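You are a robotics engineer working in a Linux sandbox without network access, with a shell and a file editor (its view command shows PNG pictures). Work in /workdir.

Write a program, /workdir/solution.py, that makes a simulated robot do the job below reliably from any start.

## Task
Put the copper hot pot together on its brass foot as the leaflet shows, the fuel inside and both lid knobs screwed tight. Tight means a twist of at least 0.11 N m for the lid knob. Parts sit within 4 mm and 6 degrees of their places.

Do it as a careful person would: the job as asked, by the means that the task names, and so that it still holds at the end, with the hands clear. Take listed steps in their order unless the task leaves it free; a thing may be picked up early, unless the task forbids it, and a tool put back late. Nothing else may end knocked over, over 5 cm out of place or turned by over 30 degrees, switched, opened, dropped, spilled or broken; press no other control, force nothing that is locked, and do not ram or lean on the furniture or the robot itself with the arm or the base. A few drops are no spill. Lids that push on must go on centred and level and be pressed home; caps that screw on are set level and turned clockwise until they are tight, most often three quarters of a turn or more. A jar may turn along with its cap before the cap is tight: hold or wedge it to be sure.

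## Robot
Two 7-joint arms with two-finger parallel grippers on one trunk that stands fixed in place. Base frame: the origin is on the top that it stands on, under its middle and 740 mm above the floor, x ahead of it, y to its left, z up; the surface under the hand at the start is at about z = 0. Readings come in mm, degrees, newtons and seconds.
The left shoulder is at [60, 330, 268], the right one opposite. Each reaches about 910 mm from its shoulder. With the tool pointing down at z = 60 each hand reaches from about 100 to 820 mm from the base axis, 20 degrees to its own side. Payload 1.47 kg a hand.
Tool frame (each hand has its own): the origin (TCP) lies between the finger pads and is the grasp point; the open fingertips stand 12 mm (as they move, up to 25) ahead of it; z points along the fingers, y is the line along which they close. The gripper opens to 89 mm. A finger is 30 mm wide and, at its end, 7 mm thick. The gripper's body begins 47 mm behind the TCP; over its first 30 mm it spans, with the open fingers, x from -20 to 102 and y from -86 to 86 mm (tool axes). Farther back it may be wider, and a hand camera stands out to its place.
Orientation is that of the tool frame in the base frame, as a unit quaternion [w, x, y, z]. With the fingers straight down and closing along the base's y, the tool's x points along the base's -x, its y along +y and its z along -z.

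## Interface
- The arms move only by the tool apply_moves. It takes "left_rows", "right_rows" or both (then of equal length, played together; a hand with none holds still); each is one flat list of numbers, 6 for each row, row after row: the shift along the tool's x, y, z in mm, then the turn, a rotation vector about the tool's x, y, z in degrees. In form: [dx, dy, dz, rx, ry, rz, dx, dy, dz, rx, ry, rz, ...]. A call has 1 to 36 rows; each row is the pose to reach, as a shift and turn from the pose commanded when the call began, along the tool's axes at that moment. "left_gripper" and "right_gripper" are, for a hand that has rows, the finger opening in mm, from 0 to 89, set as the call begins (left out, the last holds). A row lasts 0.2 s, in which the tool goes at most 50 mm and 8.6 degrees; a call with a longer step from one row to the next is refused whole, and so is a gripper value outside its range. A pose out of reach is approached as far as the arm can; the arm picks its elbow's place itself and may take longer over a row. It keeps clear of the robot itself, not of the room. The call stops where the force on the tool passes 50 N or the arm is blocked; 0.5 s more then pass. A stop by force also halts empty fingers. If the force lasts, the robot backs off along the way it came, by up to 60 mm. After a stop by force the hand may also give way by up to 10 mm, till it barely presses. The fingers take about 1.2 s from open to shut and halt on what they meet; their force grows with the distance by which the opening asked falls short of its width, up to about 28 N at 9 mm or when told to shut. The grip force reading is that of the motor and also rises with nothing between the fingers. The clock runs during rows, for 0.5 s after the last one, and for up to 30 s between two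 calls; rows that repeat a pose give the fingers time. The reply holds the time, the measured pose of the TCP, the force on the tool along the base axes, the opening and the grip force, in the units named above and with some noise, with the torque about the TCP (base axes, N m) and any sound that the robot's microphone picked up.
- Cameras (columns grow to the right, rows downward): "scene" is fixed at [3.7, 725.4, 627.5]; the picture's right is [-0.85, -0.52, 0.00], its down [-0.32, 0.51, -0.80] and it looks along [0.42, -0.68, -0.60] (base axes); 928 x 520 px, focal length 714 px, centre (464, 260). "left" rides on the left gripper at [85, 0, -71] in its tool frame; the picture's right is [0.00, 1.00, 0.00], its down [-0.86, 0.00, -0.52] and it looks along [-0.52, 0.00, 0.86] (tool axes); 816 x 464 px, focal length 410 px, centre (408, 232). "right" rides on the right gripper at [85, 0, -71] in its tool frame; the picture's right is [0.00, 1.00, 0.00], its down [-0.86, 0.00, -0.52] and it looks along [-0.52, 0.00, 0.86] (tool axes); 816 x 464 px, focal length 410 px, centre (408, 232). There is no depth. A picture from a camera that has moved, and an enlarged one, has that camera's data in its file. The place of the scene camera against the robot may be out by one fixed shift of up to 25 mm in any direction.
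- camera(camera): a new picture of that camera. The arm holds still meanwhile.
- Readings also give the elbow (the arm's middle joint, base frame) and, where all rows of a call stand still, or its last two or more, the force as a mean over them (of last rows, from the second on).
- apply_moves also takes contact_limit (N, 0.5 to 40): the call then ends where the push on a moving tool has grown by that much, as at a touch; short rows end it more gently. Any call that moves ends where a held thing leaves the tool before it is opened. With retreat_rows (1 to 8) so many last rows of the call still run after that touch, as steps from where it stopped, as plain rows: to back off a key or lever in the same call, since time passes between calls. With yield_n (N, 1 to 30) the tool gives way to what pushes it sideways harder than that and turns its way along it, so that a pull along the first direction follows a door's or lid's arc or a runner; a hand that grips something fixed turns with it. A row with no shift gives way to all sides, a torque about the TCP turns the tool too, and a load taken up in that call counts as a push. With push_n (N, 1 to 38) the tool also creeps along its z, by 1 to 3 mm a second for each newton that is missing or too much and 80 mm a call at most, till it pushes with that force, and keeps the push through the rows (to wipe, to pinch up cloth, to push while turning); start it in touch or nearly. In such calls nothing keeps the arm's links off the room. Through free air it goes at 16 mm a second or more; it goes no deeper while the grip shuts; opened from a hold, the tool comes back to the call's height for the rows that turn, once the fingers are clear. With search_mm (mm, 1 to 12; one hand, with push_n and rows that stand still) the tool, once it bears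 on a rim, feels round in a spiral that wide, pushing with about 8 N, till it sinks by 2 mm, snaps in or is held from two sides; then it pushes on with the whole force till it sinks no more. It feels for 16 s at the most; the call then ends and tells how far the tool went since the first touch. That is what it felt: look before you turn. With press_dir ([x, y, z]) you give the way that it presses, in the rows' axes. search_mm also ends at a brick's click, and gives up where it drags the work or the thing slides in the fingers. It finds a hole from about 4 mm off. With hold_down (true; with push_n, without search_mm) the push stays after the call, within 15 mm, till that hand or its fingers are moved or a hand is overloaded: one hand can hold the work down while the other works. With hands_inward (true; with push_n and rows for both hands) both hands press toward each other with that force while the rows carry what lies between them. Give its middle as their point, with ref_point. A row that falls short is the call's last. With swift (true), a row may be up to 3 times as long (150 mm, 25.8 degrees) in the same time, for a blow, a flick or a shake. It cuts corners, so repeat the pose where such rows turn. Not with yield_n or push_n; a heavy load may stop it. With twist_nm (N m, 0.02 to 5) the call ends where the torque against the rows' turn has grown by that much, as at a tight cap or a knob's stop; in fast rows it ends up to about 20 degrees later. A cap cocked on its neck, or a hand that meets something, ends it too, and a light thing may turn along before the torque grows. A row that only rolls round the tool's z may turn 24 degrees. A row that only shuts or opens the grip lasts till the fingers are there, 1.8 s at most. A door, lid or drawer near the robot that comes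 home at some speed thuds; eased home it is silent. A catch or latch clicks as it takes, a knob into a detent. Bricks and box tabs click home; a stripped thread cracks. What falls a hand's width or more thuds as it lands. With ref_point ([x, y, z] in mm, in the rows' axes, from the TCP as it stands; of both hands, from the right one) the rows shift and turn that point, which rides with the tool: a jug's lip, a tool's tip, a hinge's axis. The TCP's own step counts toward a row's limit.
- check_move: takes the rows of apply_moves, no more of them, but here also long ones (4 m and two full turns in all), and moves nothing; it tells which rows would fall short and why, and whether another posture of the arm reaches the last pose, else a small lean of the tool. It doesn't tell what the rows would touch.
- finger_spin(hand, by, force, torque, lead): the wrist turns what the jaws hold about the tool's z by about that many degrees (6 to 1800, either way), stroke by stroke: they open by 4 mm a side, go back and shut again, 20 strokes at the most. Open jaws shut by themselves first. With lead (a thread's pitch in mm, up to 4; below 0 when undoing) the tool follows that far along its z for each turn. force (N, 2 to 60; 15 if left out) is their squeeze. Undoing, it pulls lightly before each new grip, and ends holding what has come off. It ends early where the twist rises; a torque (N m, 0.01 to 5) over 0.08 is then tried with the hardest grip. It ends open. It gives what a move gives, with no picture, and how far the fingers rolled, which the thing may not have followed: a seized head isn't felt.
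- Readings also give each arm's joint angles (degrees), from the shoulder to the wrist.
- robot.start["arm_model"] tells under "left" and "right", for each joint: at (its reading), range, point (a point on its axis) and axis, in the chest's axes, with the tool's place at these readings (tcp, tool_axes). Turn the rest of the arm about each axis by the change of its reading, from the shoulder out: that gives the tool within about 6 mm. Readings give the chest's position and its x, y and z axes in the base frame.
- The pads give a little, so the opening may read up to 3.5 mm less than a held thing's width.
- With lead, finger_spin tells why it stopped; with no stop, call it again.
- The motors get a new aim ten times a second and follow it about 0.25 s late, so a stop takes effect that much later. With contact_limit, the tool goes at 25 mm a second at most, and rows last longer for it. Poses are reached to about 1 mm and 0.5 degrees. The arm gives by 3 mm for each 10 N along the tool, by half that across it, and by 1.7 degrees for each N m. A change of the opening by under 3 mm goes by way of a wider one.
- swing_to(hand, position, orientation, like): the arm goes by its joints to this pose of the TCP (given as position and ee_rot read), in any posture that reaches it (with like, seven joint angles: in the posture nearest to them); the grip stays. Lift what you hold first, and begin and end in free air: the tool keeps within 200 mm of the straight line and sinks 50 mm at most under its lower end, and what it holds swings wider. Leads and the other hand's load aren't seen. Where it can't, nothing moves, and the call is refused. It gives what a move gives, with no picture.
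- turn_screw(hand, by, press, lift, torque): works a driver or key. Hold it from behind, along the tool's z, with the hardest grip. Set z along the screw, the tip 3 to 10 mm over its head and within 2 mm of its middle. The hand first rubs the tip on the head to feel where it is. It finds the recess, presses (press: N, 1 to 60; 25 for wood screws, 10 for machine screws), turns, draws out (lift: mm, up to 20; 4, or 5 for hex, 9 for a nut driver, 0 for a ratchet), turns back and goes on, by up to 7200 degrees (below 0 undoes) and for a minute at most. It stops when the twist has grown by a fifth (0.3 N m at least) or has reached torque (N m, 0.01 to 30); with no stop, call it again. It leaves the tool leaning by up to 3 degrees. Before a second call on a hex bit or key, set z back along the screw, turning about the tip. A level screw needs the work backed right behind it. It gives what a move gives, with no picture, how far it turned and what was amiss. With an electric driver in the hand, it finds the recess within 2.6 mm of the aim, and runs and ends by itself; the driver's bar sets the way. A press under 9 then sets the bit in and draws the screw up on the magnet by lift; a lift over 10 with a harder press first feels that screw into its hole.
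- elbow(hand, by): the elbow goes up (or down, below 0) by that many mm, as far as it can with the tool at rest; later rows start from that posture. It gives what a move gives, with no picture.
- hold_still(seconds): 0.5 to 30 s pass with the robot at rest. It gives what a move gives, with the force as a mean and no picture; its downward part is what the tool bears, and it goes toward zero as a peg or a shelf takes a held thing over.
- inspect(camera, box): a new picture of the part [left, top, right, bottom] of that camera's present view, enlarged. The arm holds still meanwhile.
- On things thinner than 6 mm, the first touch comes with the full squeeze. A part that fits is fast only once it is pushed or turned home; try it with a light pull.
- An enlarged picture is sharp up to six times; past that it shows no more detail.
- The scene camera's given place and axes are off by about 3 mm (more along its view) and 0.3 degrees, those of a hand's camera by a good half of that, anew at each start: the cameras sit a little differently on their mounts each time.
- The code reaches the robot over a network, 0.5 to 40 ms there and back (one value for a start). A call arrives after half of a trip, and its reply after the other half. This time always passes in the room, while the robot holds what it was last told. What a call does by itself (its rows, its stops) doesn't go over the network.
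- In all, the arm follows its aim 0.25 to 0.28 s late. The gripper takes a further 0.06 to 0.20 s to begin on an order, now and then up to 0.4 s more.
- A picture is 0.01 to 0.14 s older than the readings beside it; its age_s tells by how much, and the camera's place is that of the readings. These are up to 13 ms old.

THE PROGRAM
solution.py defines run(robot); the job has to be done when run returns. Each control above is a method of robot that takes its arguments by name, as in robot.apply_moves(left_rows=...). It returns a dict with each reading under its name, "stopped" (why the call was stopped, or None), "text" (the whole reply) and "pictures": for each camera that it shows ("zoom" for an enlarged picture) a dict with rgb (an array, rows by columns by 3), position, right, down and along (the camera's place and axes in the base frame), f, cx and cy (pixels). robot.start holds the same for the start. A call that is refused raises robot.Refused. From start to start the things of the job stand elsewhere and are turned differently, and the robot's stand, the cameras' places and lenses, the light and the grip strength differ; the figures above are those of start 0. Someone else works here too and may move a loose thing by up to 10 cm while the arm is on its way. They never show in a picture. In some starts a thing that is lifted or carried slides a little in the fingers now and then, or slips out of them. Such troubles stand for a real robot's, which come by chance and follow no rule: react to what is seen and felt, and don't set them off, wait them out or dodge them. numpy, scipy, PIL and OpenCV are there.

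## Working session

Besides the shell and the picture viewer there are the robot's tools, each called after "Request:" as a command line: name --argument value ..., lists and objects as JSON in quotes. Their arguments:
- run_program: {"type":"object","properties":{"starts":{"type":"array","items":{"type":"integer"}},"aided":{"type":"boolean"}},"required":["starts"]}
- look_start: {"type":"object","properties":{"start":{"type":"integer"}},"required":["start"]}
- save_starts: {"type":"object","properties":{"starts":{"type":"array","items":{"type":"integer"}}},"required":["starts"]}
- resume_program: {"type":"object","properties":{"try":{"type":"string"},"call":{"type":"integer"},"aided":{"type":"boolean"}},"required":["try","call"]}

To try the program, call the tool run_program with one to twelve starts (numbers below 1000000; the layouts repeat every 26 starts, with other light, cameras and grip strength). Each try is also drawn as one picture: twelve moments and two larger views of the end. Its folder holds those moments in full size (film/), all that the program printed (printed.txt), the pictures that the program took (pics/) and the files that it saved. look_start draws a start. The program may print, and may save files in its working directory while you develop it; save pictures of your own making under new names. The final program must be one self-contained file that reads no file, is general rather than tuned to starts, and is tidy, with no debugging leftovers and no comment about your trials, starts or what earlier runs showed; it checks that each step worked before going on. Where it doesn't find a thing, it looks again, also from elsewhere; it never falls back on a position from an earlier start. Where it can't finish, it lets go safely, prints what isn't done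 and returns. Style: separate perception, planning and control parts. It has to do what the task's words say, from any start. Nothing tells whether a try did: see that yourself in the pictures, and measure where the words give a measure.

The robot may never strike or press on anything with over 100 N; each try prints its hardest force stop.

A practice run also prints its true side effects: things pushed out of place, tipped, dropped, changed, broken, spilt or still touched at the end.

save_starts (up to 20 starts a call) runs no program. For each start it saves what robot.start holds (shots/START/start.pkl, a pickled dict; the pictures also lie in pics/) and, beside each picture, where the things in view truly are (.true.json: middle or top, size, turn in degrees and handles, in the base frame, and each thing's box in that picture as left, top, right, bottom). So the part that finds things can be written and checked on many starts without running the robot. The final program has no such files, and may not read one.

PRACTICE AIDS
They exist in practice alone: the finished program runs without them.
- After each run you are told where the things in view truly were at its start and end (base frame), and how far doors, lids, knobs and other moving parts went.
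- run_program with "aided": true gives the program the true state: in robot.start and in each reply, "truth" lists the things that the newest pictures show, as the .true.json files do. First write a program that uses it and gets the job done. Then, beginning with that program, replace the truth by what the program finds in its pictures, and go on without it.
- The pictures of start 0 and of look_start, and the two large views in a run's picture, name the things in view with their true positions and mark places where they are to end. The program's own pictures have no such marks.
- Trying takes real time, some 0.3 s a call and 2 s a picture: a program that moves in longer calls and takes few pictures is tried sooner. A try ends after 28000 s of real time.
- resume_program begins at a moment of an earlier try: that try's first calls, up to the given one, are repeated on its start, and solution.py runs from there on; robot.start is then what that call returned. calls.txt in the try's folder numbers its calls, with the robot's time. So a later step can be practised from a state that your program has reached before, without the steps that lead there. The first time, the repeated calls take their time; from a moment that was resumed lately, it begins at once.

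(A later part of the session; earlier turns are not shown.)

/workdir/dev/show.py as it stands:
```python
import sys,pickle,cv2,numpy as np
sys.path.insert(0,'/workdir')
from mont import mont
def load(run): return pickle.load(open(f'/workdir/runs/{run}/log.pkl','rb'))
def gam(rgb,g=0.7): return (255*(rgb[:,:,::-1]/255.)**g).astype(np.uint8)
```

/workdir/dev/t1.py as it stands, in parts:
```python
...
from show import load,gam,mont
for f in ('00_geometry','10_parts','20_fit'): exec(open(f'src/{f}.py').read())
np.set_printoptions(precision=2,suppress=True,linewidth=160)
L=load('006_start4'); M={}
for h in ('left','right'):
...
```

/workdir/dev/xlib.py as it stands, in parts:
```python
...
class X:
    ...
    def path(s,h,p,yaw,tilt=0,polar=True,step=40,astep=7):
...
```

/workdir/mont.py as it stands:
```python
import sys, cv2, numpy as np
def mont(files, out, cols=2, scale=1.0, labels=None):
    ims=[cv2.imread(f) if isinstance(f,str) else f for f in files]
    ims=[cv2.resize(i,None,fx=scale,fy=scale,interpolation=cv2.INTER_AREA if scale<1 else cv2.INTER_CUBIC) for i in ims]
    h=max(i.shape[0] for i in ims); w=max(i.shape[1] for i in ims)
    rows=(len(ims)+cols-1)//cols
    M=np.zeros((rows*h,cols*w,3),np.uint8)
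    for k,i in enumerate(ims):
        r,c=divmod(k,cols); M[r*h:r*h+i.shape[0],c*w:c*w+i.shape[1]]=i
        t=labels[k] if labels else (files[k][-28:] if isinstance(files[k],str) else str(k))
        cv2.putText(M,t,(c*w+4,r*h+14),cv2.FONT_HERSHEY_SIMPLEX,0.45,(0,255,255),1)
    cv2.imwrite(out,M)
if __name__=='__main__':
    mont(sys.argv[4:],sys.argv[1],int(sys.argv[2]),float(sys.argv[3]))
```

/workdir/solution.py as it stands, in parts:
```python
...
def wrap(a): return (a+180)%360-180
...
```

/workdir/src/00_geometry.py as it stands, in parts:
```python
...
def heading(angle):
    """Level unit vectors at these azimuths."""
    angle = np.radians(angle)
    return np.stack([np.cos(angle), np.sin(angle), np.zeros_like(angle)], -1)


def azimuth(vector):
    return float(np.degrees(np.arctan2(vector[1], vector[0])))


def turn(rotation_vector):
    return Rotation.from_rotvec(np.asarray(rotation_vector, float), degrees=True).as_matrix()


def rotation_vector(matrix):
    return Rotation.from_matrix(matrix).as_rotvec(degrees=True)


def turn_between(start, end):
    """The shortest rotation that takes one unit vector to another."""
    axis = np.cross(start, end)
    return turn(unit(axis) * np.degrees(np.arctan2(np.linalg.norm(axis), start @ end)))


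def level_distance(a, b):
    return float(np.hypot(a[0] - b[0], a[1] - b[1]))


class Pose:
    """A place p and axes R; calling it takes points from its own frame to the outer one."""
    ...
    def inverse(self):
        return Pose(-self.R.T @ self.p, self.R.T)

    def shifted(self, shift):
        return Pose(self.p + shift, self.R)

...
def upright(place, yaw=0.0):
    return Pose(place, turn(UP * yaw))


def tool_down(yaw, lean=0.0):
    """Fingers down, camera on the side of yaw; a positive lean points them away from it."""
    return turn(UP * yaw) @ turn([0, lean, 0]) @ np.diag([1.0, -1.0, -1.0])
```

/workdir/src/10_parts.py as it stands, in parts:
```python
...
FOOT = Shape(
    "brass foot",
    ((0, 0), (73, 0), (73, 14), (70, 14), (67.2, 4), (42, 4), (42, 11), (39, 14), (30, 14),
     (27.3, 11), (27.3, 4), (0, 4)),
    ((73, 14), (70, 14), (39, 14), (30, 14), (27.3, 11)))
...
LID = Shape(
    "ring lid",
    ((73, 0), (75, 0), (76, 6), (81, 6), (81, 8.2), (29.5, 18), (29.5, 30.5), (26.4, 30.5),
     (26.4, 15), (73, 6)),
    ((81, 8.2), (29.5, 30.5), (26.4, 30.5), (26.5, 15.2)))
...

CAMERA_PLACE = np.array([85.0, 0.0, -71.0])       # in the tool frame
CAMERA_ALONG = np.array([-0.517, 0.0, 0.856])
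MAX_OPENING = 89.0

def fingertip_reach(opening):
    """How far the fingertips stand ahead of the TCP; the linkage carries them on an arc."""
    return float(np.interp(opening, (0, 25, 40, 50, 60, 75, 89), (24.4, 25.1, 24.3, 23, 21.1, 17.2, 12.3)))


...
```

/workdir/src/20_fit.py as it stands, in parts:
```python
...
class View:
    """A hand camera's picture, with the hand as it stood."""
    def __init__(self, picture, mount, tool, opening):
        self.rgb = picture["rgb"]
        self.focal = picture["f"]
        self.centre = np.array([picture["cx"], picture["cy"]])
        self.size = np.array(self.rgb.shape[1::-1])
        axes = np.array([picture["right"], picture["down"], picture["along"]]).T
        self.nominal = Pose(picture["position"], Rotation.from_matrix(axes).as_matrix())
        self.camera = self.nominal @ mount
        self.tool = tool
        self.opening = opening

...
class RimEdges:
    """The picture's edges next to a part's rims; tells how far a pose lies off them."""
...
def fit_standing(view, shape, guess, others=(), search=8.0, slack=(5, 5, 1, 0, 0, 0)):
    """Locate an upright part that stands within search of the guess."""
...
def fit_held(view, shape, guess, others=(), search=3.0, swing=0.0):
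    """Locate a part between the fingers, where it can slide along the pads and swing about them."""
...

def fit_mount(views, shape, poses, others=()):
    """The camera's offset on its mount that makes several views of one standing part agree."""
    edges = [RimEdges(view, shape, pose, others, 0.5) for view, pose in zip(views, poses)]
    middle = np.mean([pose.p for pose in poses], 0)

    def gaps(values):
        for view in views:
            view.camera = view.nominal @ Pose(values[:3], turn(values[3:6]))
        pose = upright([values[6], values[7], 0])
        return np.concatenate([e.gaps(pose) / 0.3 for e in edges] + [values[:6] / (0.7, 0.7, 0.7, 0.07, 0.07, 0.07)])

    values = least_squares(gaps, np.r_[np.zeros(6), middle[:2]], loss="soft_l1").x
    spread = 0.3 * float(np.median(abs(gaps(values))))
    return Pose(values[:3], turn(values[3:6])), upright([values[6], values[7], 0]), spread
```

```bash
cd /workdir; cat > build.sh <<'E'
#!/bin/sh
# ./build.sh -> final file; ./build.sh x -> with dev/x.py appended
cat src/*.py > solution.py
for f in "$@"; do cat dev/$f.py >> solution.py; done
python3 -c "compile(open('solution.py').read(),'solution.py','exec')"
E
chmod +x build.sh; cat > src/50_arm.py <<'E'
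# ======================================================================================
# Control: one arm
# ======================================================================================

class Arm:
    def __init__(self, robot, name, readings):
        self.robot = robot
        self.name = name
        self.readings = readings
        self.base = np.array([*robot.start["arm_model"][name]["point"][0][:2], 0.0])
        self.lens = robot.start["pictures"][name]
        self.mount = Pose()

    def call(self, control, **arguments):
        reply = getattr(self.robot, control)(**arguments)
        self.readings.update(reply)
        return reply

    def reading(self, key):
        return self.readings[f"{self.name}_{key}"]

    @property
    def tool(self):
        w, x, y, z = self.reading("ee_rot")
        return Pose(self.reading("position"), Rotation.from_quat([x, y, z, w]).as_matrix())

    @property
    def opening(self):
        return float(self.reading("grip_width"))

    def rows(self, poses):
        to_tool = self.tool.inverse()
        steps = [to_tool @ pose for pose in poses]
        return [float(v) for step in steps for v in (*step.p, *rotation_vector(step.R))]

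    def follow(self, poses, opening=None, **options):
        if opening is not None:
            options[f"{self.name}_gripper"] = float(np.clip(opening, 0, MAX_OPENING))
        for first in range(0, len(poses), 20):
            reply = self.call("apply_moves", **{f"{self.name}_rows": self.rows(poses[first:first + 20])}, **options)
            if reply["stopped"]:
                return reply["stopped"]
        return None

    def line(self, goal, step=35.0, **options):
        start = self.tool
        rotation = rotation_vector(goal.R @ start.R.T)
        count = int(max(1, np.ceil(np.linalg.norm(goal.p - start.p) / step), np.ceil(np.linalg.norm(rotation) / 7)))
        shares = np.arange(1, count + 1) / count
        return self.follow([Pose(start.p + s * (goal.p - start.p), turn(s * rotation) @ start.R) for s in shares], **options)

    def arc(self, goal, **options):
        return self.follow(arc_path(self.base, self.tool, goal), **options)

    def grip(self, opening):
        return self.follow([self.tool], opening)

    def wait(self, seconds=0.5):
        return self.call("hold_still", seconds=seconds)

    def look(self, point=None, radius=None):
        if point is None:
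            picture = self.call("camera", camera=self.name)["pictures"][self.name]
        else:
            height, width = self.lens["rgb"].shape[:2]
            local = self.tool.inverse()(point) - CAMERA_PLACE
            depth = local @ CAMERA_ALONG
            offset = np.array([local[1], local @ np.cross(CAMERA_ALONG, [0, 1, 0])])
            half = np.clip(self.lens["f"] * radius / depth, height / 12, height / 2) * np.array([width / height, 1])
            middle = np.clip((self.lens["cx"], self.lens["cy"]) + self.lens["f"] * offset / depth, half, (width, height) - half)
            box = [int(round(v)) for v in (*(middle - half), *(middle + half))]
            picture = self.call("inspect", camera=self.name, box=box)["pictures"]["zoom"]
        return View(picture, self.mount, self.tool, self.opening)


E
cat > src/40_plan.py <<'E'
# ======================================================================================
# Planning
# ======================================================================================

def tool_yaw(pose):
    return azimuth(pose.R[:, 1]) + 90


def arc_path(base, start, goal, step=35.0):
    """Poses that go round the arm's base, turning the wrist the way that stays in its range."""
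    ends = []
    for pose in (start, goal):
        bearing = azimuth(pose.p - base)
        lean = rotation_vector(tool_down(tool_yaw(pose)).T @ pose.R)
        ends.append([level_distance(pose.p, base), bearing, pose.p[2], bearing + wrap(tool_yaw(pose) - bearing), *lean])
    first, last = np.array(ends)
    change = abs(last - first)
    length = np.linalg.norm([change[0], max(first[0], last[0]) * np.radians(change[1]), change[2]])
    count = int(max(1, np.ceil(length / step), np.ceil(np.linalg.norm(change[3:]) / 7)))
    return [Pose(base + radius * heading(bearing) + z * UP, tool_down(yaw) @ turn(lean))
            for radius, bearing, z, yaw, *lean in np.linspace(first, last, count + 1)[1:]]


def viewpoint(point, distance, yaw, lean=0.0):
    """The tool pose that has the point in the middle of the picture at that distance."""
    axes = tool_down(yaw, lean)
    return Pose(point - axes @ (CAMERA_PLACE + distance * CAMERA_ALONG), axes)


E
cat > dev/x3.py <<'E'
import pickle
np.set_printoptions(precision=2,suppress=True,linewidth=160)
LOG=[]
def T(rd,name,i=0): return [t for t in rd['truth'] if t['name']==name][i]
def FT(a): return f"p {a.tool.p} w {a.opening} g {a.reading('finger_force')} F {a.reading('ft_force')} T {a.reading('wrist_torque')}"
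def settle(a,goal,n=4,tol=0.25):
    o=[]
    for i in range(n):
        e=a.tool.p-goal.p; o.append(e)
        if np.linalg.norm(e)<tol: break
        a.line(goal)
    print('  settle',*o,a.tool.p-goal.p,rotation_vector(a.tool.R@goal.R.T))
def keep(tag,v): LOG.append((tag,v.rgb,v.focal,v.centre,v.camera.p,v.camera.R,v.tool.p,v.tool.R,v.opening)); return v
def calib(a,c):
    az=azimuth(c-a.base); V=[];F=[]
    for rel,d in ((-90,220),(0,320),(90,220)):
        a.arc(viewpoint(c+14*UP,d,az+rel)); v=a.look(c+14*UP,85); V.append(v); F.append(fit_standing(v,FOOT,upright(c)).pose)
    a.mount,p,s=fit_mount(V,FOOT,F); print('mount',a.mount.p,rotation_vector(a.mount.R),p.p,s); return p
def pick(a,sh,c,yaw,w,tipz,off=0,op=None):
    a.arc(Pose([*a.tool.p[:2],260],a.tool.R))
    g=viewpoint(c+sh.height*UP,max(200,2.9*sh.radius),yaw); a.arc(Pose([*g.p[:2],260],g.R),opening=89); a.line(g)
    f=fit_standing(keep(('pre',sh.name),a.look(c+sh.height*UP*.7,sh.radius+18)),sh,upright(c)); print(sh.name,f.pose.p,f.support)
    c=f.pose.p*[1,1,0]
    g=Pose(c+UP*(tipz+fingertip_reach(w)),tool_down(yaw)); g=g.shifted(g.R[:,1]*off)
    a.line(g.shifted(UP*(sh.height-tipz+12)),opening=op or w+16); settle(a,g.shifted(UP*(sh.height-tipz+12)),2)
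    print(a.line(g,step=10,contact_limit=4)); settle(a,g); a.wait(1); print(' before',FT(a))
    a.grip(0); print(' gripped',FT(a)); held=a.tool.inverse()@upright(c)
    a.line(a.tool.shifted(UP*40),step=15); a.wait(1); print(' lifted',FT(a))
    return inhand(a,sh,held)
def inhand(a,sh,held):
    p=a.tool@held
    f=fit_held(keep(('held',sh.name),a.look(p(UP*sh.height*.6),max(sh.radius,sh.height*.5)+12)),sh,p,swing=3); h=a.tool.inverse()@f.pose
    print(' held',h.p,h.p-held.p,h.axis,round(f.support,2),f.points); return h
def place(a,sh,held,tgt,yaw,hover=18,op=None):
    a.line(Pose([*a.tool.p[:2],300],a.tool.R))
    a.arc(Pose([*(tgt[:2]-(tool_down(yaw)@held.p)[:2]),300],tool_down(yaw)))
    def goal(held):
        R=tool_down(yaw); R=turn_between(R@held.axis,UP)@R
        return Pose(tgt-R@held.p,R)
    a.line(goal(held).shifted(UP*hover)); held=inhand(a,sh,held); g=goal(held); settle(a,g.shifted(UP*hover))
    a.wait(1); print(' hover',FT(a))
    print(a.line(g.shifted(-UP*(4 if sh is not TABLET else 0)),step=2,contact_limit=4)); print(' down',(a.tool@held).p-tgt,FT(a)); a.wait(1); print(' ',FT(a))
    if sh is KNOB: return held
    a.grip(op or a.opening+14); a.line(a.tool.shifted(UP*70),step=15)
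    a.line(viewpoint(tgt+sh.height*UP,max(200,2.9*sh.radius),yaw),opening=89)
    f=fit_standing(keep(('post',sh.name),a.look(tgt+sh.height*UP*.7,sh.radius+18)),sh,upright(tgt),slack=(5,5,5,2,2,0)); print(' placed',f.pose.p,f.pose.tilt,f.support,[t for t in a.readings['truth'] if t['name']==sh.name])
    return f.pose
def run(robot):
    rd=dict(robot.start); L,R=Arm(robot,'left',rd),Arm(robot,'right',rd); tr=dict(rd)
    C=lambda sh,i=0: np.array(T(tr,sh.name,i)['centre'])*[1,1,0]
    R.arc(Pose([330,-520,330],tool_down(-40)))
    foot=calib(L,C(FOOT)).p
    h=pick(L,CUP,C(CUP),30,52,12); p=place(L,CUP,h,foot+4*UP,0)
    h=pick(L,TABLET,C(TABLET),-140,39,10.5); place(L,TABLET,h,foot+UP*(p.p[2]+22.8-10.5),0)
    h=pick(L,STAND,C(STAND),120,4.5,42,off=43,op=24); p=place(L,STAND,h,foot+4*UP,0,hover=30)
    h=pick(L,BOWL,C(BOWL),0,41,63.5); p=place(L,BOWL,h,foot+56*UP,-100)
    h=pick(L,CHIMNEY,C(CHIMNEY),0,42,52); p=place(L,CHIMNEY,h,p.p+62.3*UP,0)
    pickle.dump(LOG,open('log.pkl','wb'))
E
./build.sh x3
```

```text
(no output)
```

Request:
run_program --starts '[4]' --aided true

```text
start 4: the program ran to its end; ended at 211 s after 165 calls; force stops 0; side effects: none; picture: runs/007_start4/film.png
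truly, at the start (base frame, mm): brass foot middle [222.0, 51.0, 7.0], turned 161.0 degrees; fuel cup middle [387.0, 238.0, 11.0], turned 6.0 degrees; fuel tablet middle [488.0, -118.0, 9.0], turned 90.0 degrees; vented stand middle [461.0, 337.0, 29.0], turned 89.0 degrees; copper bowl middle [226.0, 259.0, 38.0], turned 14.0 degrees; copper chimney middle [385.0, 103.0, 35.0], turned -5.0 degrees; ring lid middle [327.0, -240.0, 16.0], turned -59.0 degrees; brass damper middle [370.0, -13.0, 16.0], turned -4.0 degrees; lid knob middle [551.0, -204.0, 13.0], turned -3.0 degrees; lid knob middle [435.0, 34.0, 13.0], turned -34.0 degrees; copper pot leaflet middle [629.0, 84.0, 133.0], turned -88.0 degrees; slotted divider middle [346.0, -386.0, 37.0], turned 0.0 degrees; slotted divider middle [346.0, -421.0, 37.0], turned 0.0 degrees; slotted divider middle [346.0, -456.0, 37.0], turned 0.0 degrees; divider rack middle [346.0, -439.0, 14.0], turned -90.0 degrees; slotted divider middle [346.0, -491.0, 37.0], turned 0.0 degrees
truly, at the end (base frame, mm): brass foot middle [222.0, 51.0, 7.0], turned 161.0 degrees; fuel cup middle [223.0, 51.0, 17.0], turned -23.0 degrees; fuel tablet middle [474.0, -31.0, 9.0], turned 91.0 degrees; vented stand middle [221.0, 51.0, 35.0], turned -33.0 degrees; copper bowl middle [222.0, 51.0, 94.0], turned -85.0 degrees; copper chimney middle [221.0, 50.0, 153.0], turned -5.0 degrees; ring lid middle [327.0, -240.0, 16.0], turned -59.0 degrees; brass damper middle [370.0, -13.0, 16.0], turned -4.0 degrees; lid knob middle [551.0, -204.0, 13.0], turned -3.0 degrees; lid knob middle [435.0, 34.0, 13.0], turned -34.0 degrees; slotted divider middle [346.0, -491.0, 37.0], turned 0.0 degrees; slotted divider middle [346.0, -456.0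, 37.0], turned 0.0 degrees; slotted divider middle [346.0, -421.0, 37.0], turned 0.0 degrees; slotted divider middle [346.0, -386.0, 37.0], turned 0.0 degrees; divider rack middle [346.0, -439.0, 14.0], turned -90.0 degrees; square pot middle [346.0, -675.0, 32.0], turned -90.0 degrees
.9 259.7  88.2] w 40.2 g 27.6 F [0.9, 0.1, 0.9] T [-0.06, -0.05, 0.04]
 lifted p [226.7 261.5 128.8] w 40.2 g 27.6 F [-1.0, -0.1, -4.3] T [0.03, -0.02, 0.0]
 held [-0.44 -0.6  88.11] [ 0.23 -0.81 -0.09] [-0. -0. -1.] 0.98 320
 held [-1.56  0.41 88.35] [-1.13  1.01  0.24] [-0.01 -0.   -1.  ] 0.99 317
  settle [1.62 0.71 0.56] [-1.08  0.01  0.06] [ 0.32 -0.09 -0.24] [ 0.22  0.01 -0.44] [-0.08  0.21  0.06] [-0.42 -0.27  0.09]
 hover p [221.7  50.  162.5] w 40.2 g 27.6 F [1.3, 0.2, -3.5] T [0.02, 0.0, 0.01]
stopped in row 12 (left hand): the force on the tool changed by as much as was asked; the commanded pose now lies on the row's line, as far along as the tool got
 down [-1.03 -0.16 -0.14] p [220.8  49.6 144.2] w 40.2 g 27.7 F [-0.2, 0.7, -3.3] T [-0.05, -0.02, -0.02]
  p [221.4  50.6 144.1] w 40.2 g 27.3 F [-0.4, -0.4, -3.4] T [-0.07, -0.04, -0.02]
 placed [221.7   52.05  56.07] 0.20741257673007038 0.974937343358396 [{'name': 'copper bowl', 'centre': [221.0, 52.0, 94.0], 'size': [162.0, 162.0, 75.0], 'yaw': -86.0, 'tilt': 0, 'foot_top_z': [56.0, 131.0]}]
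copper chimney [384.85 104.37  -0.21] 1.0
  settle [-0.55 -1.77  0.46] [-0.45 -1.17 -1.04] [ 0.65 -0.07  0.76] [-0.11  0.23  0.  ]
None
  settle [ 1.25  1.43 -1.24] [-1.35 -1.07  1.16] [ 0.75 -0.07  0.46] [-0.45  0.03 -0.64] [0.25 0.13 0.06] [ 0.23 -0.34  0.11]
 before p [385.5 104.7  76.2] w 57.9 g 0.1 F [-0.3, -0.2, 0.6] T [0.0, 0.0, 0.0]
 gripped p [385.3 104.9  76.2] w 43.1 g 27.2 F [-0.1, 0.1, 0.3] T [-0.01, -0.01, 0.01]
 lifted p [385.4 105.3 115.9] w 43.1 g 27.5 F [-0.4, -0.3, -0.9] T [0.02, -0.02, 0.02]
 held [-1.12 -0.89 75.65] [-0.21 -1.57 -0.55] [ 0.01 -0.   -1.  ] 1.0 146
 held [-0.88 -0.74 75.85] [0.24 0.15 0.2 ] [ 0.01 -0.   -1.  ] 0.98 146
  settle [ 1.59 -0.11  2.58] [-0.91 -0.61  0.28] [ 0.39  0.59 -0.12] [ 0.39 -0.41 -0.82] [-0.61 -0.41 -0.12] [0.39 0.08 0.23]
 hover p [221.2  51.  211.8] w 43.1 g 26.9 F [-0.4, 0.9, -1.5] T [0.03, 0.04, 0.01]
stopped in row 11 (left hand): the force on the tool changed by as much as was asked; the commanded pose now lies on the row's line, as far along as the tool got
 down [ 0.12 -0.81 -0.12] p [222.4  50.5 194.1] w 43.1 g 27.7 F [-0.6, 1.0, -0.5] T [0.03, 0.0, 0.01]
  p [222.4  50.5 194. ] w 43.1 g 27.3 F [-0.8, 0.8, -0.7] T [0.01, -0.01, 0.01]
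 placed [222.32  51.91 118.76] 0.49289762892775624 0.9931972789115646 [{'name': 'copper chimney', 'centre': [221.0, 50.0, 153.0], 'size': [49.0, 49.0, 70.0], 'yaw': -5.0, 'tilt': 0, 'foot_top_z': [118.0, 188.0]}]
```

```bash
cd /workdir; head -62 runs/007_start4/printed.txt | cut -c1-200 | grep -v '^None\|^stopped'; cat >> dev/show.py <<'E'
def showlog(run,out,cols=3,scale=0.7,sel=lambda t:True):
    L=[l for l in load(run) if sel(l[0])]
    mont([gam(l[1]) for l in L],out,cols,scale,[str(l[0]) for l in L])
E
python3 -c "
import sys; sys.path.insert(0,'dev')
from show import *
showlog('007_start4','v/a.png',4,0.55)"
```

```text
mount [-0.09 -1.3  -0.73] [0.25 0.06 0.08] [221.99  51.84   0.  ] 0.07980811813102597
fuel cup [386.49 239.03   0.49] 1.0
  settle [ 1.91 -0.63  1.18] [ 0.81 -0.03 -0.92] [-0.39  0.17 -1.32] [-0.19 -0.17  0.02]
  settle [-1.09  0.17 -0.62] [0.71 0.17 0.78] [ 0.11  0.57 -0.72] [ 0.41 -0.43  0.48] [-0.59 -0.53 -1.22] [-0.22 -0.06  0.13]
 before p [386.2 238.3  33.7] w 68.0 g 0.1 F [-0.3, 0.2, 0.0] T [-0.02, 0.02, -0.01]
 gripped p [386.2 238.3  33.7] w 51.4 g 27.5 F [-0.2, -1.4, 0.4] T [0.0, 0.0, -0.02]
 lifted p [384.7 238.7  73.2] w 51.4 g 27.8 F [0.6, 0.2, -0.6] T [0.03, 0.03, 0.04]
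 held [ 0.62 -0.72 33.71] [ 0.03 -0.08  0.02] [ 0.    0.01 -1.  ] 0.99 142
 held [ 0.41 -0.98 33.96] [-0.21 -0.27  0.24] [ 0.  0. -1.] 0.96 141
  settle [ 0.7  -0.31  0.14] [0.2  0.19 0.54] [0.4  0.19 0.14] [-0.4   0.09  0.04] [-0.8  -0.71 -0.26] [0.37 0.36 0.11]
 hover p [220.9  50.2  55.9] w 51.4 g 27.1 F [0.2, -0.3, -0.8] T [0.0, 0.0, -0.01]
 down [0.35 0.34 2.14] p [221.8  51.4  40.1] w 51.4 g 27.2 F [0.2, 0.7, 0.7] T [0.04, 0.01, 0.02]
  p [221.8  51.4  40.1] w 51.4 g 27.2 F [0.3, 0.2, 0.0] T [0.04, 0.02, -0.02]
 placed [222.86  52.04   6.07] 0.10385085267877513 1.0 [{'name': 'fuel cup', 'centre': [223.0, 51.0, 17.0], 'size': [52.0, 52.0, 22.0], 'yaw': -23.0, 'tilt': 0, 'foot_top_z': [6.0, 28.0]}]
fuel tablet [ 488.73 -117.      0.33] 0.8214285714285714
  settle [-0.43  3.   -0.65] [-0.63 -0.7  -0.95] [-0.03 -0.5   1.15] [ 0.23 -0.28 -0.38]
  settle [ 0.37 -0.7  -0.55] [ 0.27 -0.2  -0.45] [-0.03  0.1   0.85] [-0.33 -0.   -0.45] [-0.13 -0.2  -0.15] [-0.23  0.28  0.24]
 before p [ 488.9 -117.    34.5] w 54.8 g 0.1 F [0.6, -0.6, -0.9] T [0.01, -0.01, 0.03]
 gripped p [ 488.9 -117.    34.6] w 0.2 g 16.0 F [1.2, -0.7, -0.4] T [-0.01, 0.0, 0.0]
 lifted p [ 489.8 -116.9   74.3] w 0.2 g 15.8 F [-0.8, -0.1, -0.4] T [0.01, 0.01, 0.01]
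 held [-2.24  0.31 34.58] [-2.3   0.   -0.02] [ 0.05 -0.01 -1.  ] 0.0 54
 held [ 0.81  0.31 37.68] [3.05 0.   3.1 ] [ 0.   -0.01 -1.  ] 0.0 58
  settle [ 0.3   1.06 -4.75] [ 0.1  -0.14 -0.35] [0.3  0.16 1.05] [ 0.1  -0.04  0.35] [0.1  0.06 0.45] [-0.55 -0.23 -0.12]
 hover p [221.1  52.   74.4] w 0.2 g 15.8 F [0.0, -0.2, -0.4] T [-0.01, 0.01, 0.02]
 down [-1.83 -0.05 -1.05] p [219.5  51.8  55. ] w 0.2 g 15.7 F [0.7, 0.7, -0.3] T [0.03, 0.0, 0.02]
  p [219.5  51.8  55.1] w 0.2 g 16.2 F [0.1, -0.3, -0.1] T [-0.01, 0.01, -0.02]
 placed [231.82  48.75  15.64] 2.049523208245629 0.5119047619047619 [{'name': 'fuel tablet', 'centre': [474.0, -31.0, 9.0], 'size': [39.0, 39.0, 18.0], 'yaw': 91.0, 'tilt': 0, 'foot_top_z': [0.0, 18.0
vented stand [460.33 337.71   0.42] 0.9958333333333333
  settle [ 1.13 -0.11 -0.73] [0.03 0.09 0.07] [0.03 0.09 0.07] [0.06 0.1  0.1 ]
  settle [-0.97 -0.21  1.27] [-0.17  0.79 -0.03] [ 0.03 -0.01 -1.13] [ 1.03 -0.51 -0.13] [-0.17  0.79 -0.03] [ 0.1  -0.06 -0.26]
 before p [497.3 359.9  66.5] w 23.6 g 0.1 F [0.4, -0.2, 0.2] T [0.01, 0.03, -0.02]
 gripped p [497.3 359.8  66.4] w 4.9 g 27.0 F [-0.2, -1.1, -0.5] T [0.04, 0.0, 0.0]
 lifted p [498.5 359.  106.9] w 4.9 g 27.2 F [0.6, 0.2, -1.9] T [0.05, -0.09, -0.02]
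 held [  0.96 -42.19  66.36] [1.87 0.99 0.03] [-0. -0. -1.] 0.98 176
 held [  0.99 -43.4   66.27] [ 0.03 -1.21 -0.09] [-0. -0. -1.] 0.92 179
  settle [-1.62 -1.15  0.63] [-0.02 -0.25 -0.17] [-0.12 -0.05 -0.97] [0.38 0.65 0.53] [-0.42 -0.45  0.33] [-0.26 -0.24 -0.34]
 hover p [220.7   7.9 100.3] w 4.9 g 26.8 F [-0.8, 0.7, -1.7] T [-0.07, 0.01, 0.01]
 down [-0.28 -0.05  2.59] p [221.3   8.   72.6] w 4.9 g 27.0 F [0.9, 0.4, -2.0] T [-0.09, 0.01, 0.0]
  p [221.5   8.5  72.6] w 4.9 g 27.4 F [-0.1, -1.0, -0.2] T [-0.13, -0.03, -0.03]
 placed [222.23  52.39   7.01] 0.05095980616756817 0.9916666666666667 [{'name': 'vented stand', 'centre': [221.0, 52.0, 35.0], 'size': [92.0, 92.0, 58.0], 'yaw': -33.0, 'tilt': 0, 'foot_top_z': [6.0, 
copper bowl [226.23 259.85   0.02] 0.9775
  settle [ 1.07  0.65 -1.87] [-1.03  0.05  0.23] [-0.23 -0.05  0.23] [-0.46  0.   -0.34]
  settle [ 0.97 -1.05  0.03] [-0.33 -0.15  0.03] [-0.13 -0.05  0.13] [-0.13 -0.05  0.13] [-0.11  0.    0.11]
 before p [226.1 259.8  87.8] w 56.6 g 0.1 F [0.5, -0.1, 0.4] T [0.02, -0.02, 0.01]
 gripped p [226.9 259.7  88.2] w 40.2 g 27.6 F [0.9, 0.1, 0.9] T [-0.06, -0.05, 0.04]
 lifted p [226.7 261.5 128.8] w 40.2 g 27.6 F [-1.0, -0.1, -4.3] T [0.03, -0.02, 0.0]
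 held [-0.44 -0.6  88.11] [ 0.23 -0.81 -0.09] [-0. -0. -1.] 0.98 320
 held [-1.56  0.41 88.35] [-1.13  1.01  0.24] [-0.01 -0.   -1.  ] 0.99 317
  settle [1.62 0.71 0.56] [-1.08  0.01  0.06] [ 0.32 -0.09 -0.24] [ 0.22  0.01 -0.44] [-0.08  0.21  0.06] [-0.42 -0.27  0.09]
 hover p [221.7  50.  162.5] w 40.2 g 27.6 F [1.3, 0.2, -3.5] T [0.02, 0.0, 0.01]
 down [-1.03 -0.16 -0.14] p [220.8  49.6 144.2] w 40.2 g 27.7 F [-0.2, 0.7, -3.3] T [-0.05, -0.02, -0.02]
  p [221.4  50.6 144.1] w 40.2 g 27.3 F [-0.4, -0.4, -3.4] T [-0.07, -0.04, -0.02]
 placed [221.7   52.05  56.07] 0.20741257673007038 0.974937343358396 [{'name': 'copper bowl', 'centre': [221.0, 52.0, 94.0], 'size': [162.0, 162.0, 75.0], 'yaw': -86.0, 'tilt': 0, 'foot_top_z': [56.0,
copper chimney [384.85 104.37  -0.21] 1.0
```

View /workdir/v/a.png

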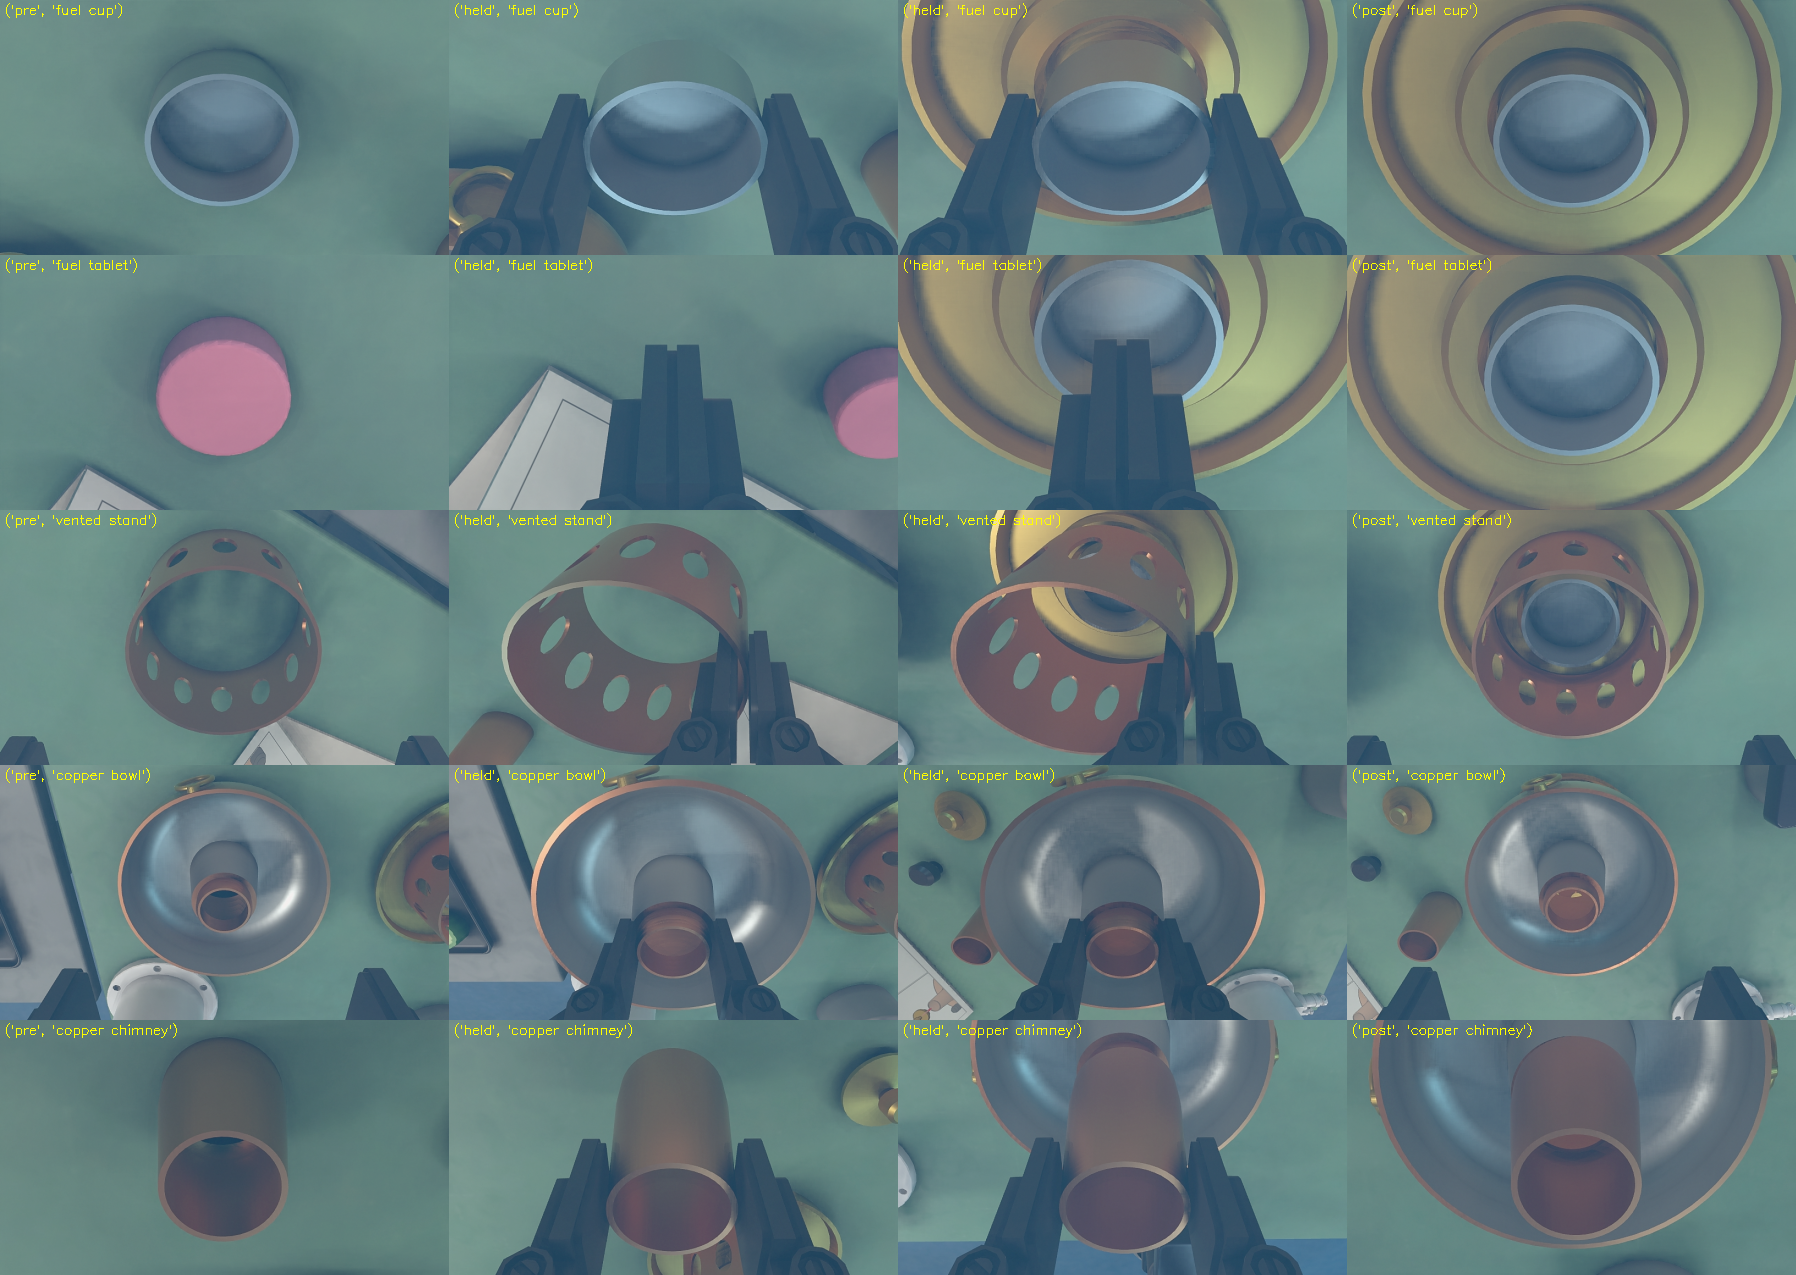

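```bash
cd /workdir; python3 -c "
import sys; sys.path.insert(0,'dev')
from show import *
from scipy.spatial.transform import Rotation as R
np.set_printoptions(precision=2,suppress=True)
for l in load('007_start4'):
    tag,rgb,f,c,cp,cR,tp,tR,w=l
    print(tag,tR.T@(cp-tp),R.from_matrix(tR.T@cR).as_rotvec(degrees=True))
import pickle
for s in range(4):
  st=pickle.load(open(f'shots/{s}/start.pkl','rb'))
  for h in ('left','right'):
    q=st[h+'_ee_rot']; tR=R.from_quat([*q[1:],q[0]]).as_matrix(); P=st['pictures'][h]
    print(s,h,tR.T@(P['position']-st[h+'_position']),(tR.T@P['along'])*1000)
"; tail -3 runs/007_start4/calls.txt
cat > dev/x4.py <<'E'
def run(robot):
    print(robot.start['text'])
    rd=dict(robot.start); L,R=Arm(robot,'left',rd),Arm(robot,'right',rd)
    L.wait(); 
    L.mount=Pose([-0.09,-1.3,-0.73],turn([0.25,0.06,0.08])); R.mount=Pose([0.27,0.77,-0.64],turn([0.01,-0.26,0.09]))
    L.arc(Pose([330,520,330],tool_down(40)))
    c=np.array([221,51,0.])
    # the lid: yaw -59, bowl yaw -86
    h=pick(R,LID,np.array([327,-240,0.]),31,59,20)
    R.line(R.tool.shifted(UP*200)); 
    R.arc(viewpoint(c+UP*150,330,4)); 
    p=place(R,LID,h,np.array([220.2,50.2,106.2]),4,hover=90)
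    for yaw in (4,-86,94):
        R.arc(viewpoint(p(UP*20),260,yaw)); R.wait(); keep(('lid',yaw),R.look(p(UP*20),85))
    pickle.dump(LOG,open('log.pkl','wb'))
E
./build.sh x3 x4
```

```text
('pre', 'fuel cup') [ 87.15  -0.38 -71.17] [-24.32 -24.24  87.63]
('held', 'fuel cup') [ 87.32  -0.53 -70.88] [-24.33 -24.34  87.66]
('held', 'fuel cup') [ 87.02  -1.05 -70.55] [-24.41 -24.27  87.61]
('post', 'fuel cup') [ 87.07  -0.85 -71.01] [-24.38 -24.14  87.62]
('pre', 'fuel tablet') [ 85.21   0.39 -71.07] [-24.16 -24.06  87.76]
('held', 'fuel tablet') [ 85.61  -0.03 -70.88] [-24.32 -24.06  87.75]
('held', 'fuel tablet') [ 87.15  -0.9  -71.09] [-24.33 -24.17  87.67]
('post', 'fuel tablet') [ 87.34  -0.76 -70.78] [-24.33 -24.16  87.73]
('pre', 'vented stand') [ 86.87   0.26 -70.74] [-24.21 -24.16  87.68]
('held', 'vented stand') [ 87.13   0.2  -70.77] [-24.32 -24.14  87.6 ]
('held', 'vented stand') [ 87.13  -0.85 -70.78] [-24.28 -24.26  87.68]
('post', 'vented stand') [ 87.09  -0.86 -70.95] [-24.39 -24.14  87.63]
('pre', 'copper bowl') [ 86.96  -0.95 -70.97] [-24.3  -24.15  87.6 ]
('held', 'copper bowl') [ 87.29  -1.15 -70.85] [-24.41 -24.13  87.62]
('held', 'copper bowl') [ 85.66  -0.06 -70.75] [-24.31 -24.1   87.66]
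('post', 'copper bowl') [ 85.85  -0.53 -71.17] [-24.36 -24.08  87.71]
('pre', 'copper chimney') [ 87.05  -1.04 -70.42] [-24.33 -24.2   87.68]
('held', 'copper chimney') [ 86.88  -0.96 -71.11] [-24.3  -24.23  87.68]
('held', 'copper chimney') [ 87.07  -0.86 -70.91] [-24.31 -24.2   87.66]
('post', 'copper chimney') [ 87.22  -1.02 -70.94] [-24.37 -24.23  87.68]
0 left [ 84.6   0.5 -70.5] [-516.9   -0.4  856.1]
0 right [ 85.7  -0.3 -70.3] [-516.8   -0.2  856.1]
1 left [ 84.3  -0.6 -71.3] [-517.2    0.   855.8]
1 right [ 85.2   0.8 -70.2] [-517.3   -0.2  855.8]
2 left [ 85.6   0.1 -70.9] [-518.2    1.   855.2]
2 right [ 84.7  -0.5 -70.3] [-518.7    1.   854.9]
3 left [ 84.5   0.3 -71.3] [-518.6    0.7  855. ]
3 right [ 86.1   0.  -70.2] [-518.6    0.6  855. ]
163 209.6 s apply_moves
164 210.9 s apply_moves
165 210.9 s inspect
```

Request:
resume_program --try "007_start4" --call 165 --aided true

```text
start 4: the program crashed; ended at 210 s after 0 calls; force stops 0; side effects: none; picture: runs/008_start4/film.png
truly, at the start (base frame, mm): brass foot middle [222.0, 51.0, 7.0], turned 161.0 degrees; fuel cup middle [387.0, 238.0, 11.0], turned 6.0 degrees; fuel tablet middle [488.0, -118.0, 9.0], turned 90.0 degrees; vented stand middle [461.0, 337.0, 29.0], turned 89.0 degrees; copper bowl middle [226.0, 259.0, 38.0], turned 14.0 degrees; copper chimney middle [385.0, 103.0, 35.0], turned -5.0 degrees; ring lid middle [327.0, -240.0, 16.0], turned -59.0 degrees; brass damper middle [370.0, -13.0, 16.0], turned -4.0 degrees; lid knob middle [551.0, -204.0, 13.0], turned -3.0 degrees; lid knob middle [435.0, 34.0, 13.0], turned -34.0 degrees; copper pot leaflet middle [629.0, 84.0, 133.0], turned -88.0 degrees; slotted divider middle [346.0, -386.0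, 37.0], turned 0.0 degrees; slotted divider middle [346.0, -421.0, 37.0], turned 0.0 degrees; slotted divider middle [346.0, -456.0, 37.0], turned 0.0 degrees; divider rack middle [346.0, -439.0, 14.0], turned -90.0 degrees; slotted divider middle [346.0, -491.0, 37.0], turned 0.0 degrees
truly, at the end (base frame, mm): brass foot middle [222.0, 51.0, 7.0], turned 161.0 degrees; fuel cup middle [222.0, 51.0, 17.0], turned -23.0 degrees; fuel tablet middle [474.0, -31.0, 9.0], turned 93.0 degrees; vented stand middle [221.0, 52.0, 35.0], turned -32.0 degrees; copper bowl middle [222.0, 51.0, 94.0], turned -86.0 degrees; copper chimney middle [222.0, 50.0, 153.0], turned -5.0 degrees; ring lid middle [327.0, -240.0, 16.0], turned -59.0 degrees; brass damper middle [370.0, -13.0, 16.0], turned -4.0 degrees; lid knob middle [551.0, -204.0, 13.0], turned -3.0 degrees; lid knob middle [435.0, 34.0, 13.0], turned -34.0 degrees; slotted divider middle [346.0, -491.0, 37.0], turned 0.0 degrees; slotted divider middle [346.0, -456.0, 37.0], turned 0.0 degrees; slotted divider middle [346.0, -421.0, 37.0], turned 0.0 degrees; slotted divider middle [346.0, -386.0, 37.0], turned 0.0 degrees; divider rack middle [346.0, -439.0, 14.0], turned -90.0 degrees; square pot middle [346.0, -675.0, 32.0], turned -90.0 degrees
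2.92 times; it has an f, cx and cy of its own
Traceback (most recent call last):
  File "solution.py", line 615, in run
    rd=dict(robot.start); L,R=Arm(robot,'left',rd),Arm(robot,'right',rd)
                              ~~~^^^^^^^^^^^^^^^^^
  File "solution.py", line 490, in __init__
    self.lens = robot.start["pictures"][name]
                ~~~~~~~~~~~~~~~~~~~~~~~^^^^^^
KeyError: 'left'
```

```bash
cd /workdir; cat > dev/t2.py <<'E'
import sys,time; sys.path.insert(0,'dev')
from show import load,gam,mont
for f in ('00_geometry','10_parts','20_fit'): exec(open(f'src/{f}.py').read())
np.set_printoptions(precision=2,suppress=True,linewidth=160)
L=load('006_start4')
NOM=Pose([85,0,-71],np.array([[0,1,0],[-0.856,0,-0.517],[-0.517,0,0.856]]).T); NOM.R=Rotation.from_matrix(NOM.R).as_matrix()
print(L[3]['pic']['position'],repr(list(L[3]['pic']['along'])))
for h in ('left','right'):
    S=[l for l in L if l['tag']==('foot',h,'zoom')]
    V=[View(l['pic'],Pose(),Pose(*l['pose'][h]),89) for l in S]
    def res(x):
        o=[]
        for v in V:
            c=v.tool@NOM@Pose(x[:3],turn(x[3:6])); o+=[*(c.p+x[6:9]-v.nominal.p),*(rotation_vector(turn(x[9:12])@c.R@v.nominal.R.T)*5)]
        return np.r_[o,x*0.02]
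    s=least_squares(res,np.zeros(12)); print(h,s.x); print(s.fun[:-12].reshape(-1,6).std(0)/[1,1,1,5,5,5])
    for mode in ('given','tool','given-b'):
        V2=[View(l['pic'],Pose(),Pose(*l['pose'][h]),89) for l in S]
        for v in V2:
            if mode=='tool': v.nominal=v.camera=v.tool@NOM
            if mode=='given-b': v.nominal=v.camera=Pose(v.nominal.p-s.x[6:9],turn(-s.x[9:12])@v.nominal.R)
        F=[fit_standing(v,FOOT,upright([222,51,0])) for v in V2]
        m,p,sp=fit_mount(V2,FOOT,[f.pose for f in F]); print(mode,m.p,rotation_vector(m.R),p.p,round(sp,3))
E
python3 dev/t2.py
```

```text
[ 54.   80.9 297.1] [np.float64(0.5067), np.float64(-0.0935), np.float64(-0.857)]
left [-0.02 -0.05  0.09  0.01 -0.02 -0.    0.49  0.67  0.25  0.01  0.07 -0.  ]
[0.12 0.1  0.18 0.04 0.04 0.04]
given [-0.2  -1.76 -0.68] [0.16 0.12 0.07] [221.87  51.76   0.  ] 0.112
tool [ 0.58 -1.07 -0.93] [ 0.29 -0.05  0.06] [221.72  51.1    0.  ] 0.148
given-b [-0.31 -1.65 -0.93] [0.16 0.14 0.1 ] [221.73  51.06   0.  ] 0.091
right [ 0.11 -0.3   0.2  -0.03 -0.08  0.17 -1.04 -0.33 -0.36  0.01  0.07  0.18]
[0.13 0.21 0.11 0.03 0.02 0.05]
given [ 0.27  0.77 -0.64] [ 0.01 -0.26  0.09] [220.42  50.71   0.  ] 0.133
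tool [ 0.38  0.08 -0.06] [-0.07 -0.28  0.15] [221.83  51.05   0.  ] 0.143
given-b [ 0.5   0.47 -0.33] [-0.02 -0.23 -0.09] [221.83  51.01   0.  ] 0.149
```

```bash
cd /workdir
python3 - <<'E'
import re
s=open('src/20_fit.py').read()
s=s.replace('''        axes = np.array([picture["right"], picture["down"], picture["along"]]).T
        self.nominal = Pose(picture["position"], Rotation.from_matrix(axes).as_matrix())
        self.camera = self.nominal @ mount
''','''        self.camera = tool @ mount
''')
a=s.index('def fit_mount')
s=s[:a]+'''def fit_mount(views, shape, poses, mount):
    """The camera's pose on the hand that makes several views of one standing part agree."""
    edges = [RimEdges(view, shape, pose, (), 0.5) for view, pose in zip(views, poses)]
    middle = np.mean([pose.p for pose in poses], 0)

    def unpack(values):
        return mount @ Pose(values[:3], turn(values[3:6])), upright([values[6], values[7], 0])

    def gaps(values):
        trial, pose = unpack(values)
        for view in views:
            view.camera = view.tool @ trial
        return np.concatenate([e.gaps(pose) / 0.3 for e in edges] + [values[:6] / (0.5, 0.5, 0.5, 0.05, 0.05, 0.05)])

    values = least_squares(gaps, np.r_[np.zeros(6), middle[:2]], loss="soft_l1").x
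    return *unpack(values), 0.3 * float(np.median(abs(gaps(values))))


'''
open('src/20_fit.py','w').write(s)
s=open('src/10_parts.py').read()
s=s.replace('''CAMERA_PLACE = np.array([85.0, 0.0, -71.0])       # in the tool frame
CAMERA_ALONG = np.array([-0.517, 0.0, 0.856])
''','''CAMERA_MOUNT = Pose([85, 0, -71], turn([0, -31.15, 0]) @ turn([0, 0, 90]))     # as drawn, in the tool frame
''')
s=s.replace("(67.2, 4), (42, 4)","(67.2, 6), (42, 6)").replace("(27.3, 4), (0, 4)","(27.3, 6), (0, 6)")
open('src/10_parts.py','w').write(s)
s=open('src/40_plan.py').read()
s=s.replace("axes @ (CAMERA_PLACE + distance * CAMERA_ALONG)","axes @ CAMERA_MOUNT(distance * UP)")
open('src/40_plan.py','w').write(s)
s=open('src/50_arm.py').read()
s=s.replace('''            local = self.tool.inverse()(point) - CAMERA_PLACE
            depth = local @ CAMERA_ALONG
            offset = np.array([local[1], local @ np.cross(CAMERA_ALONG, [0, 1, 0])])
''','''            *offset, depth = (self.tool @ self.mount).inverse()(point)
''').replace('self.lens["f"] * offset / depth','self.lens["f"] * np.array(offset) / depth').replace("self.mount = Pose()","self.mount = CAMERA_MOUNT")
open('src/50_arm.py','w').write(s)
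s=open('dev/x3.py').read()
s=s.replace("fit_mount(V,FOOT,F); print('mount',a.mount.p,rotation_vector(a.mount.R)","fit_mount(V,FOOT,F,a.mount); print('mount',a.mount.p,rotation_vector(CAMERA_MOUNT.R.T@a.mount.R)").replace("a.arc(viewpoint(c+14*UP,d,az+rel));","a.arc(viewpoint(c+14*UP,d,az+rel)); a.wait();")
s+='''
def resume(robot):
    st=pickle.load(open('/workdir/shots/4/start.pkl','rb'))
    robot.start['pictures']=st['pictures']; robot.start.setdefault('arm_model',st['arm_model'])
    rd=dict(robot.start); L,R=Arm(robot,'left',rd),Arm(robot,'right',rd); L.wait()
    L.mount=CAMERA_MOUNT@Pose([-0.1,-1.5,-0.93],turn([0.2,0.08,0.08])); R.mount=CAMERA_MOUNT@Pose([0.4,0.3,-0.2],turn([-0.04,-0.26,0.05]))
    return L,R
'''
s=s.replace("st=pickle.load(open('/workdir/shots/4/start.pkl','rb'))","st={'pictures':{h:dict(rgb=np.zeros((464,816,3)),f=410.2,cx=408,cy=232) for h in ('left','right')},'arm_model':{'left':{'point':[[60,330,0]]},'right':{'point':[[60,-330,0]]}}}")
open('dev/x3.py','w').write(s)
E
cat > dev/x4.py <<'E'
def run(robot):
    L,R=resume(robot)
    print(CAMERA_MOUNT.R.T)
    L.arc(Pose([330,520,330],tool_down(40)))
    L.wait(1); p0=L.tool; c=np.zeros(3)
    def mv(tag,d,n=1,still=0,**kw):
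        nonlocal c
        rows=[]
        for i in range(1,n+1): rows+=[float(v) for v in np.array(d)*i/n]+[0.,0.,0.]
        rows+=rows[-6:]*still
        L.call('apply_moves',left_rows=rows,**kw); c=c+d; e=p0.inverse()(L.tool.p)-c; L.wait(0.5); print(tag,e,p0.inverse()(L.tool.p)-c)
    for i in range(3): mv('zero',[0,0,0])
    for i in range(4): mv('tiny',[0.2,0,0])
    for i in range(4): mv('z2',[0,0,2])
    for i in range(4): mv('z10',[0,0,10*(-1)**i],5)
    for i in range(4): mv('z10 still',[0,0,10*(-1)**i],5,4)
    for i in range(4): mv('z10 contact',[0,0,10*(-1)**i],5,0,contact_limit=4)
    for i in range(4): mv('x60 still2',[60*(-1)**i,0,0],2,2)
    print(robot.check_move(left_rows=[0,0,0,0,0,90,0,0,100,0,0,0,400,0,0,0,0,0,-330,0,200,0,0,0]))
    c=np.array([221,51,0.])
    h=pick(R,LID,np.array([327,-240,0.]),31,59,20)
    p=place(R,LID,h,np.array([221.6,51.1,106.2]),4,hover=90)
    for yaw in (4,-86,94):
        R.arc(viewpoint(p(UP*20),260,yaw)); R.wait(); keep(('lid',yaw),R.look(p(UP*20),85))
    pickle.dump(LOG,open('log.pkl','wb'))
E
./build.sh x3 x4
```

```text
(no output)
```

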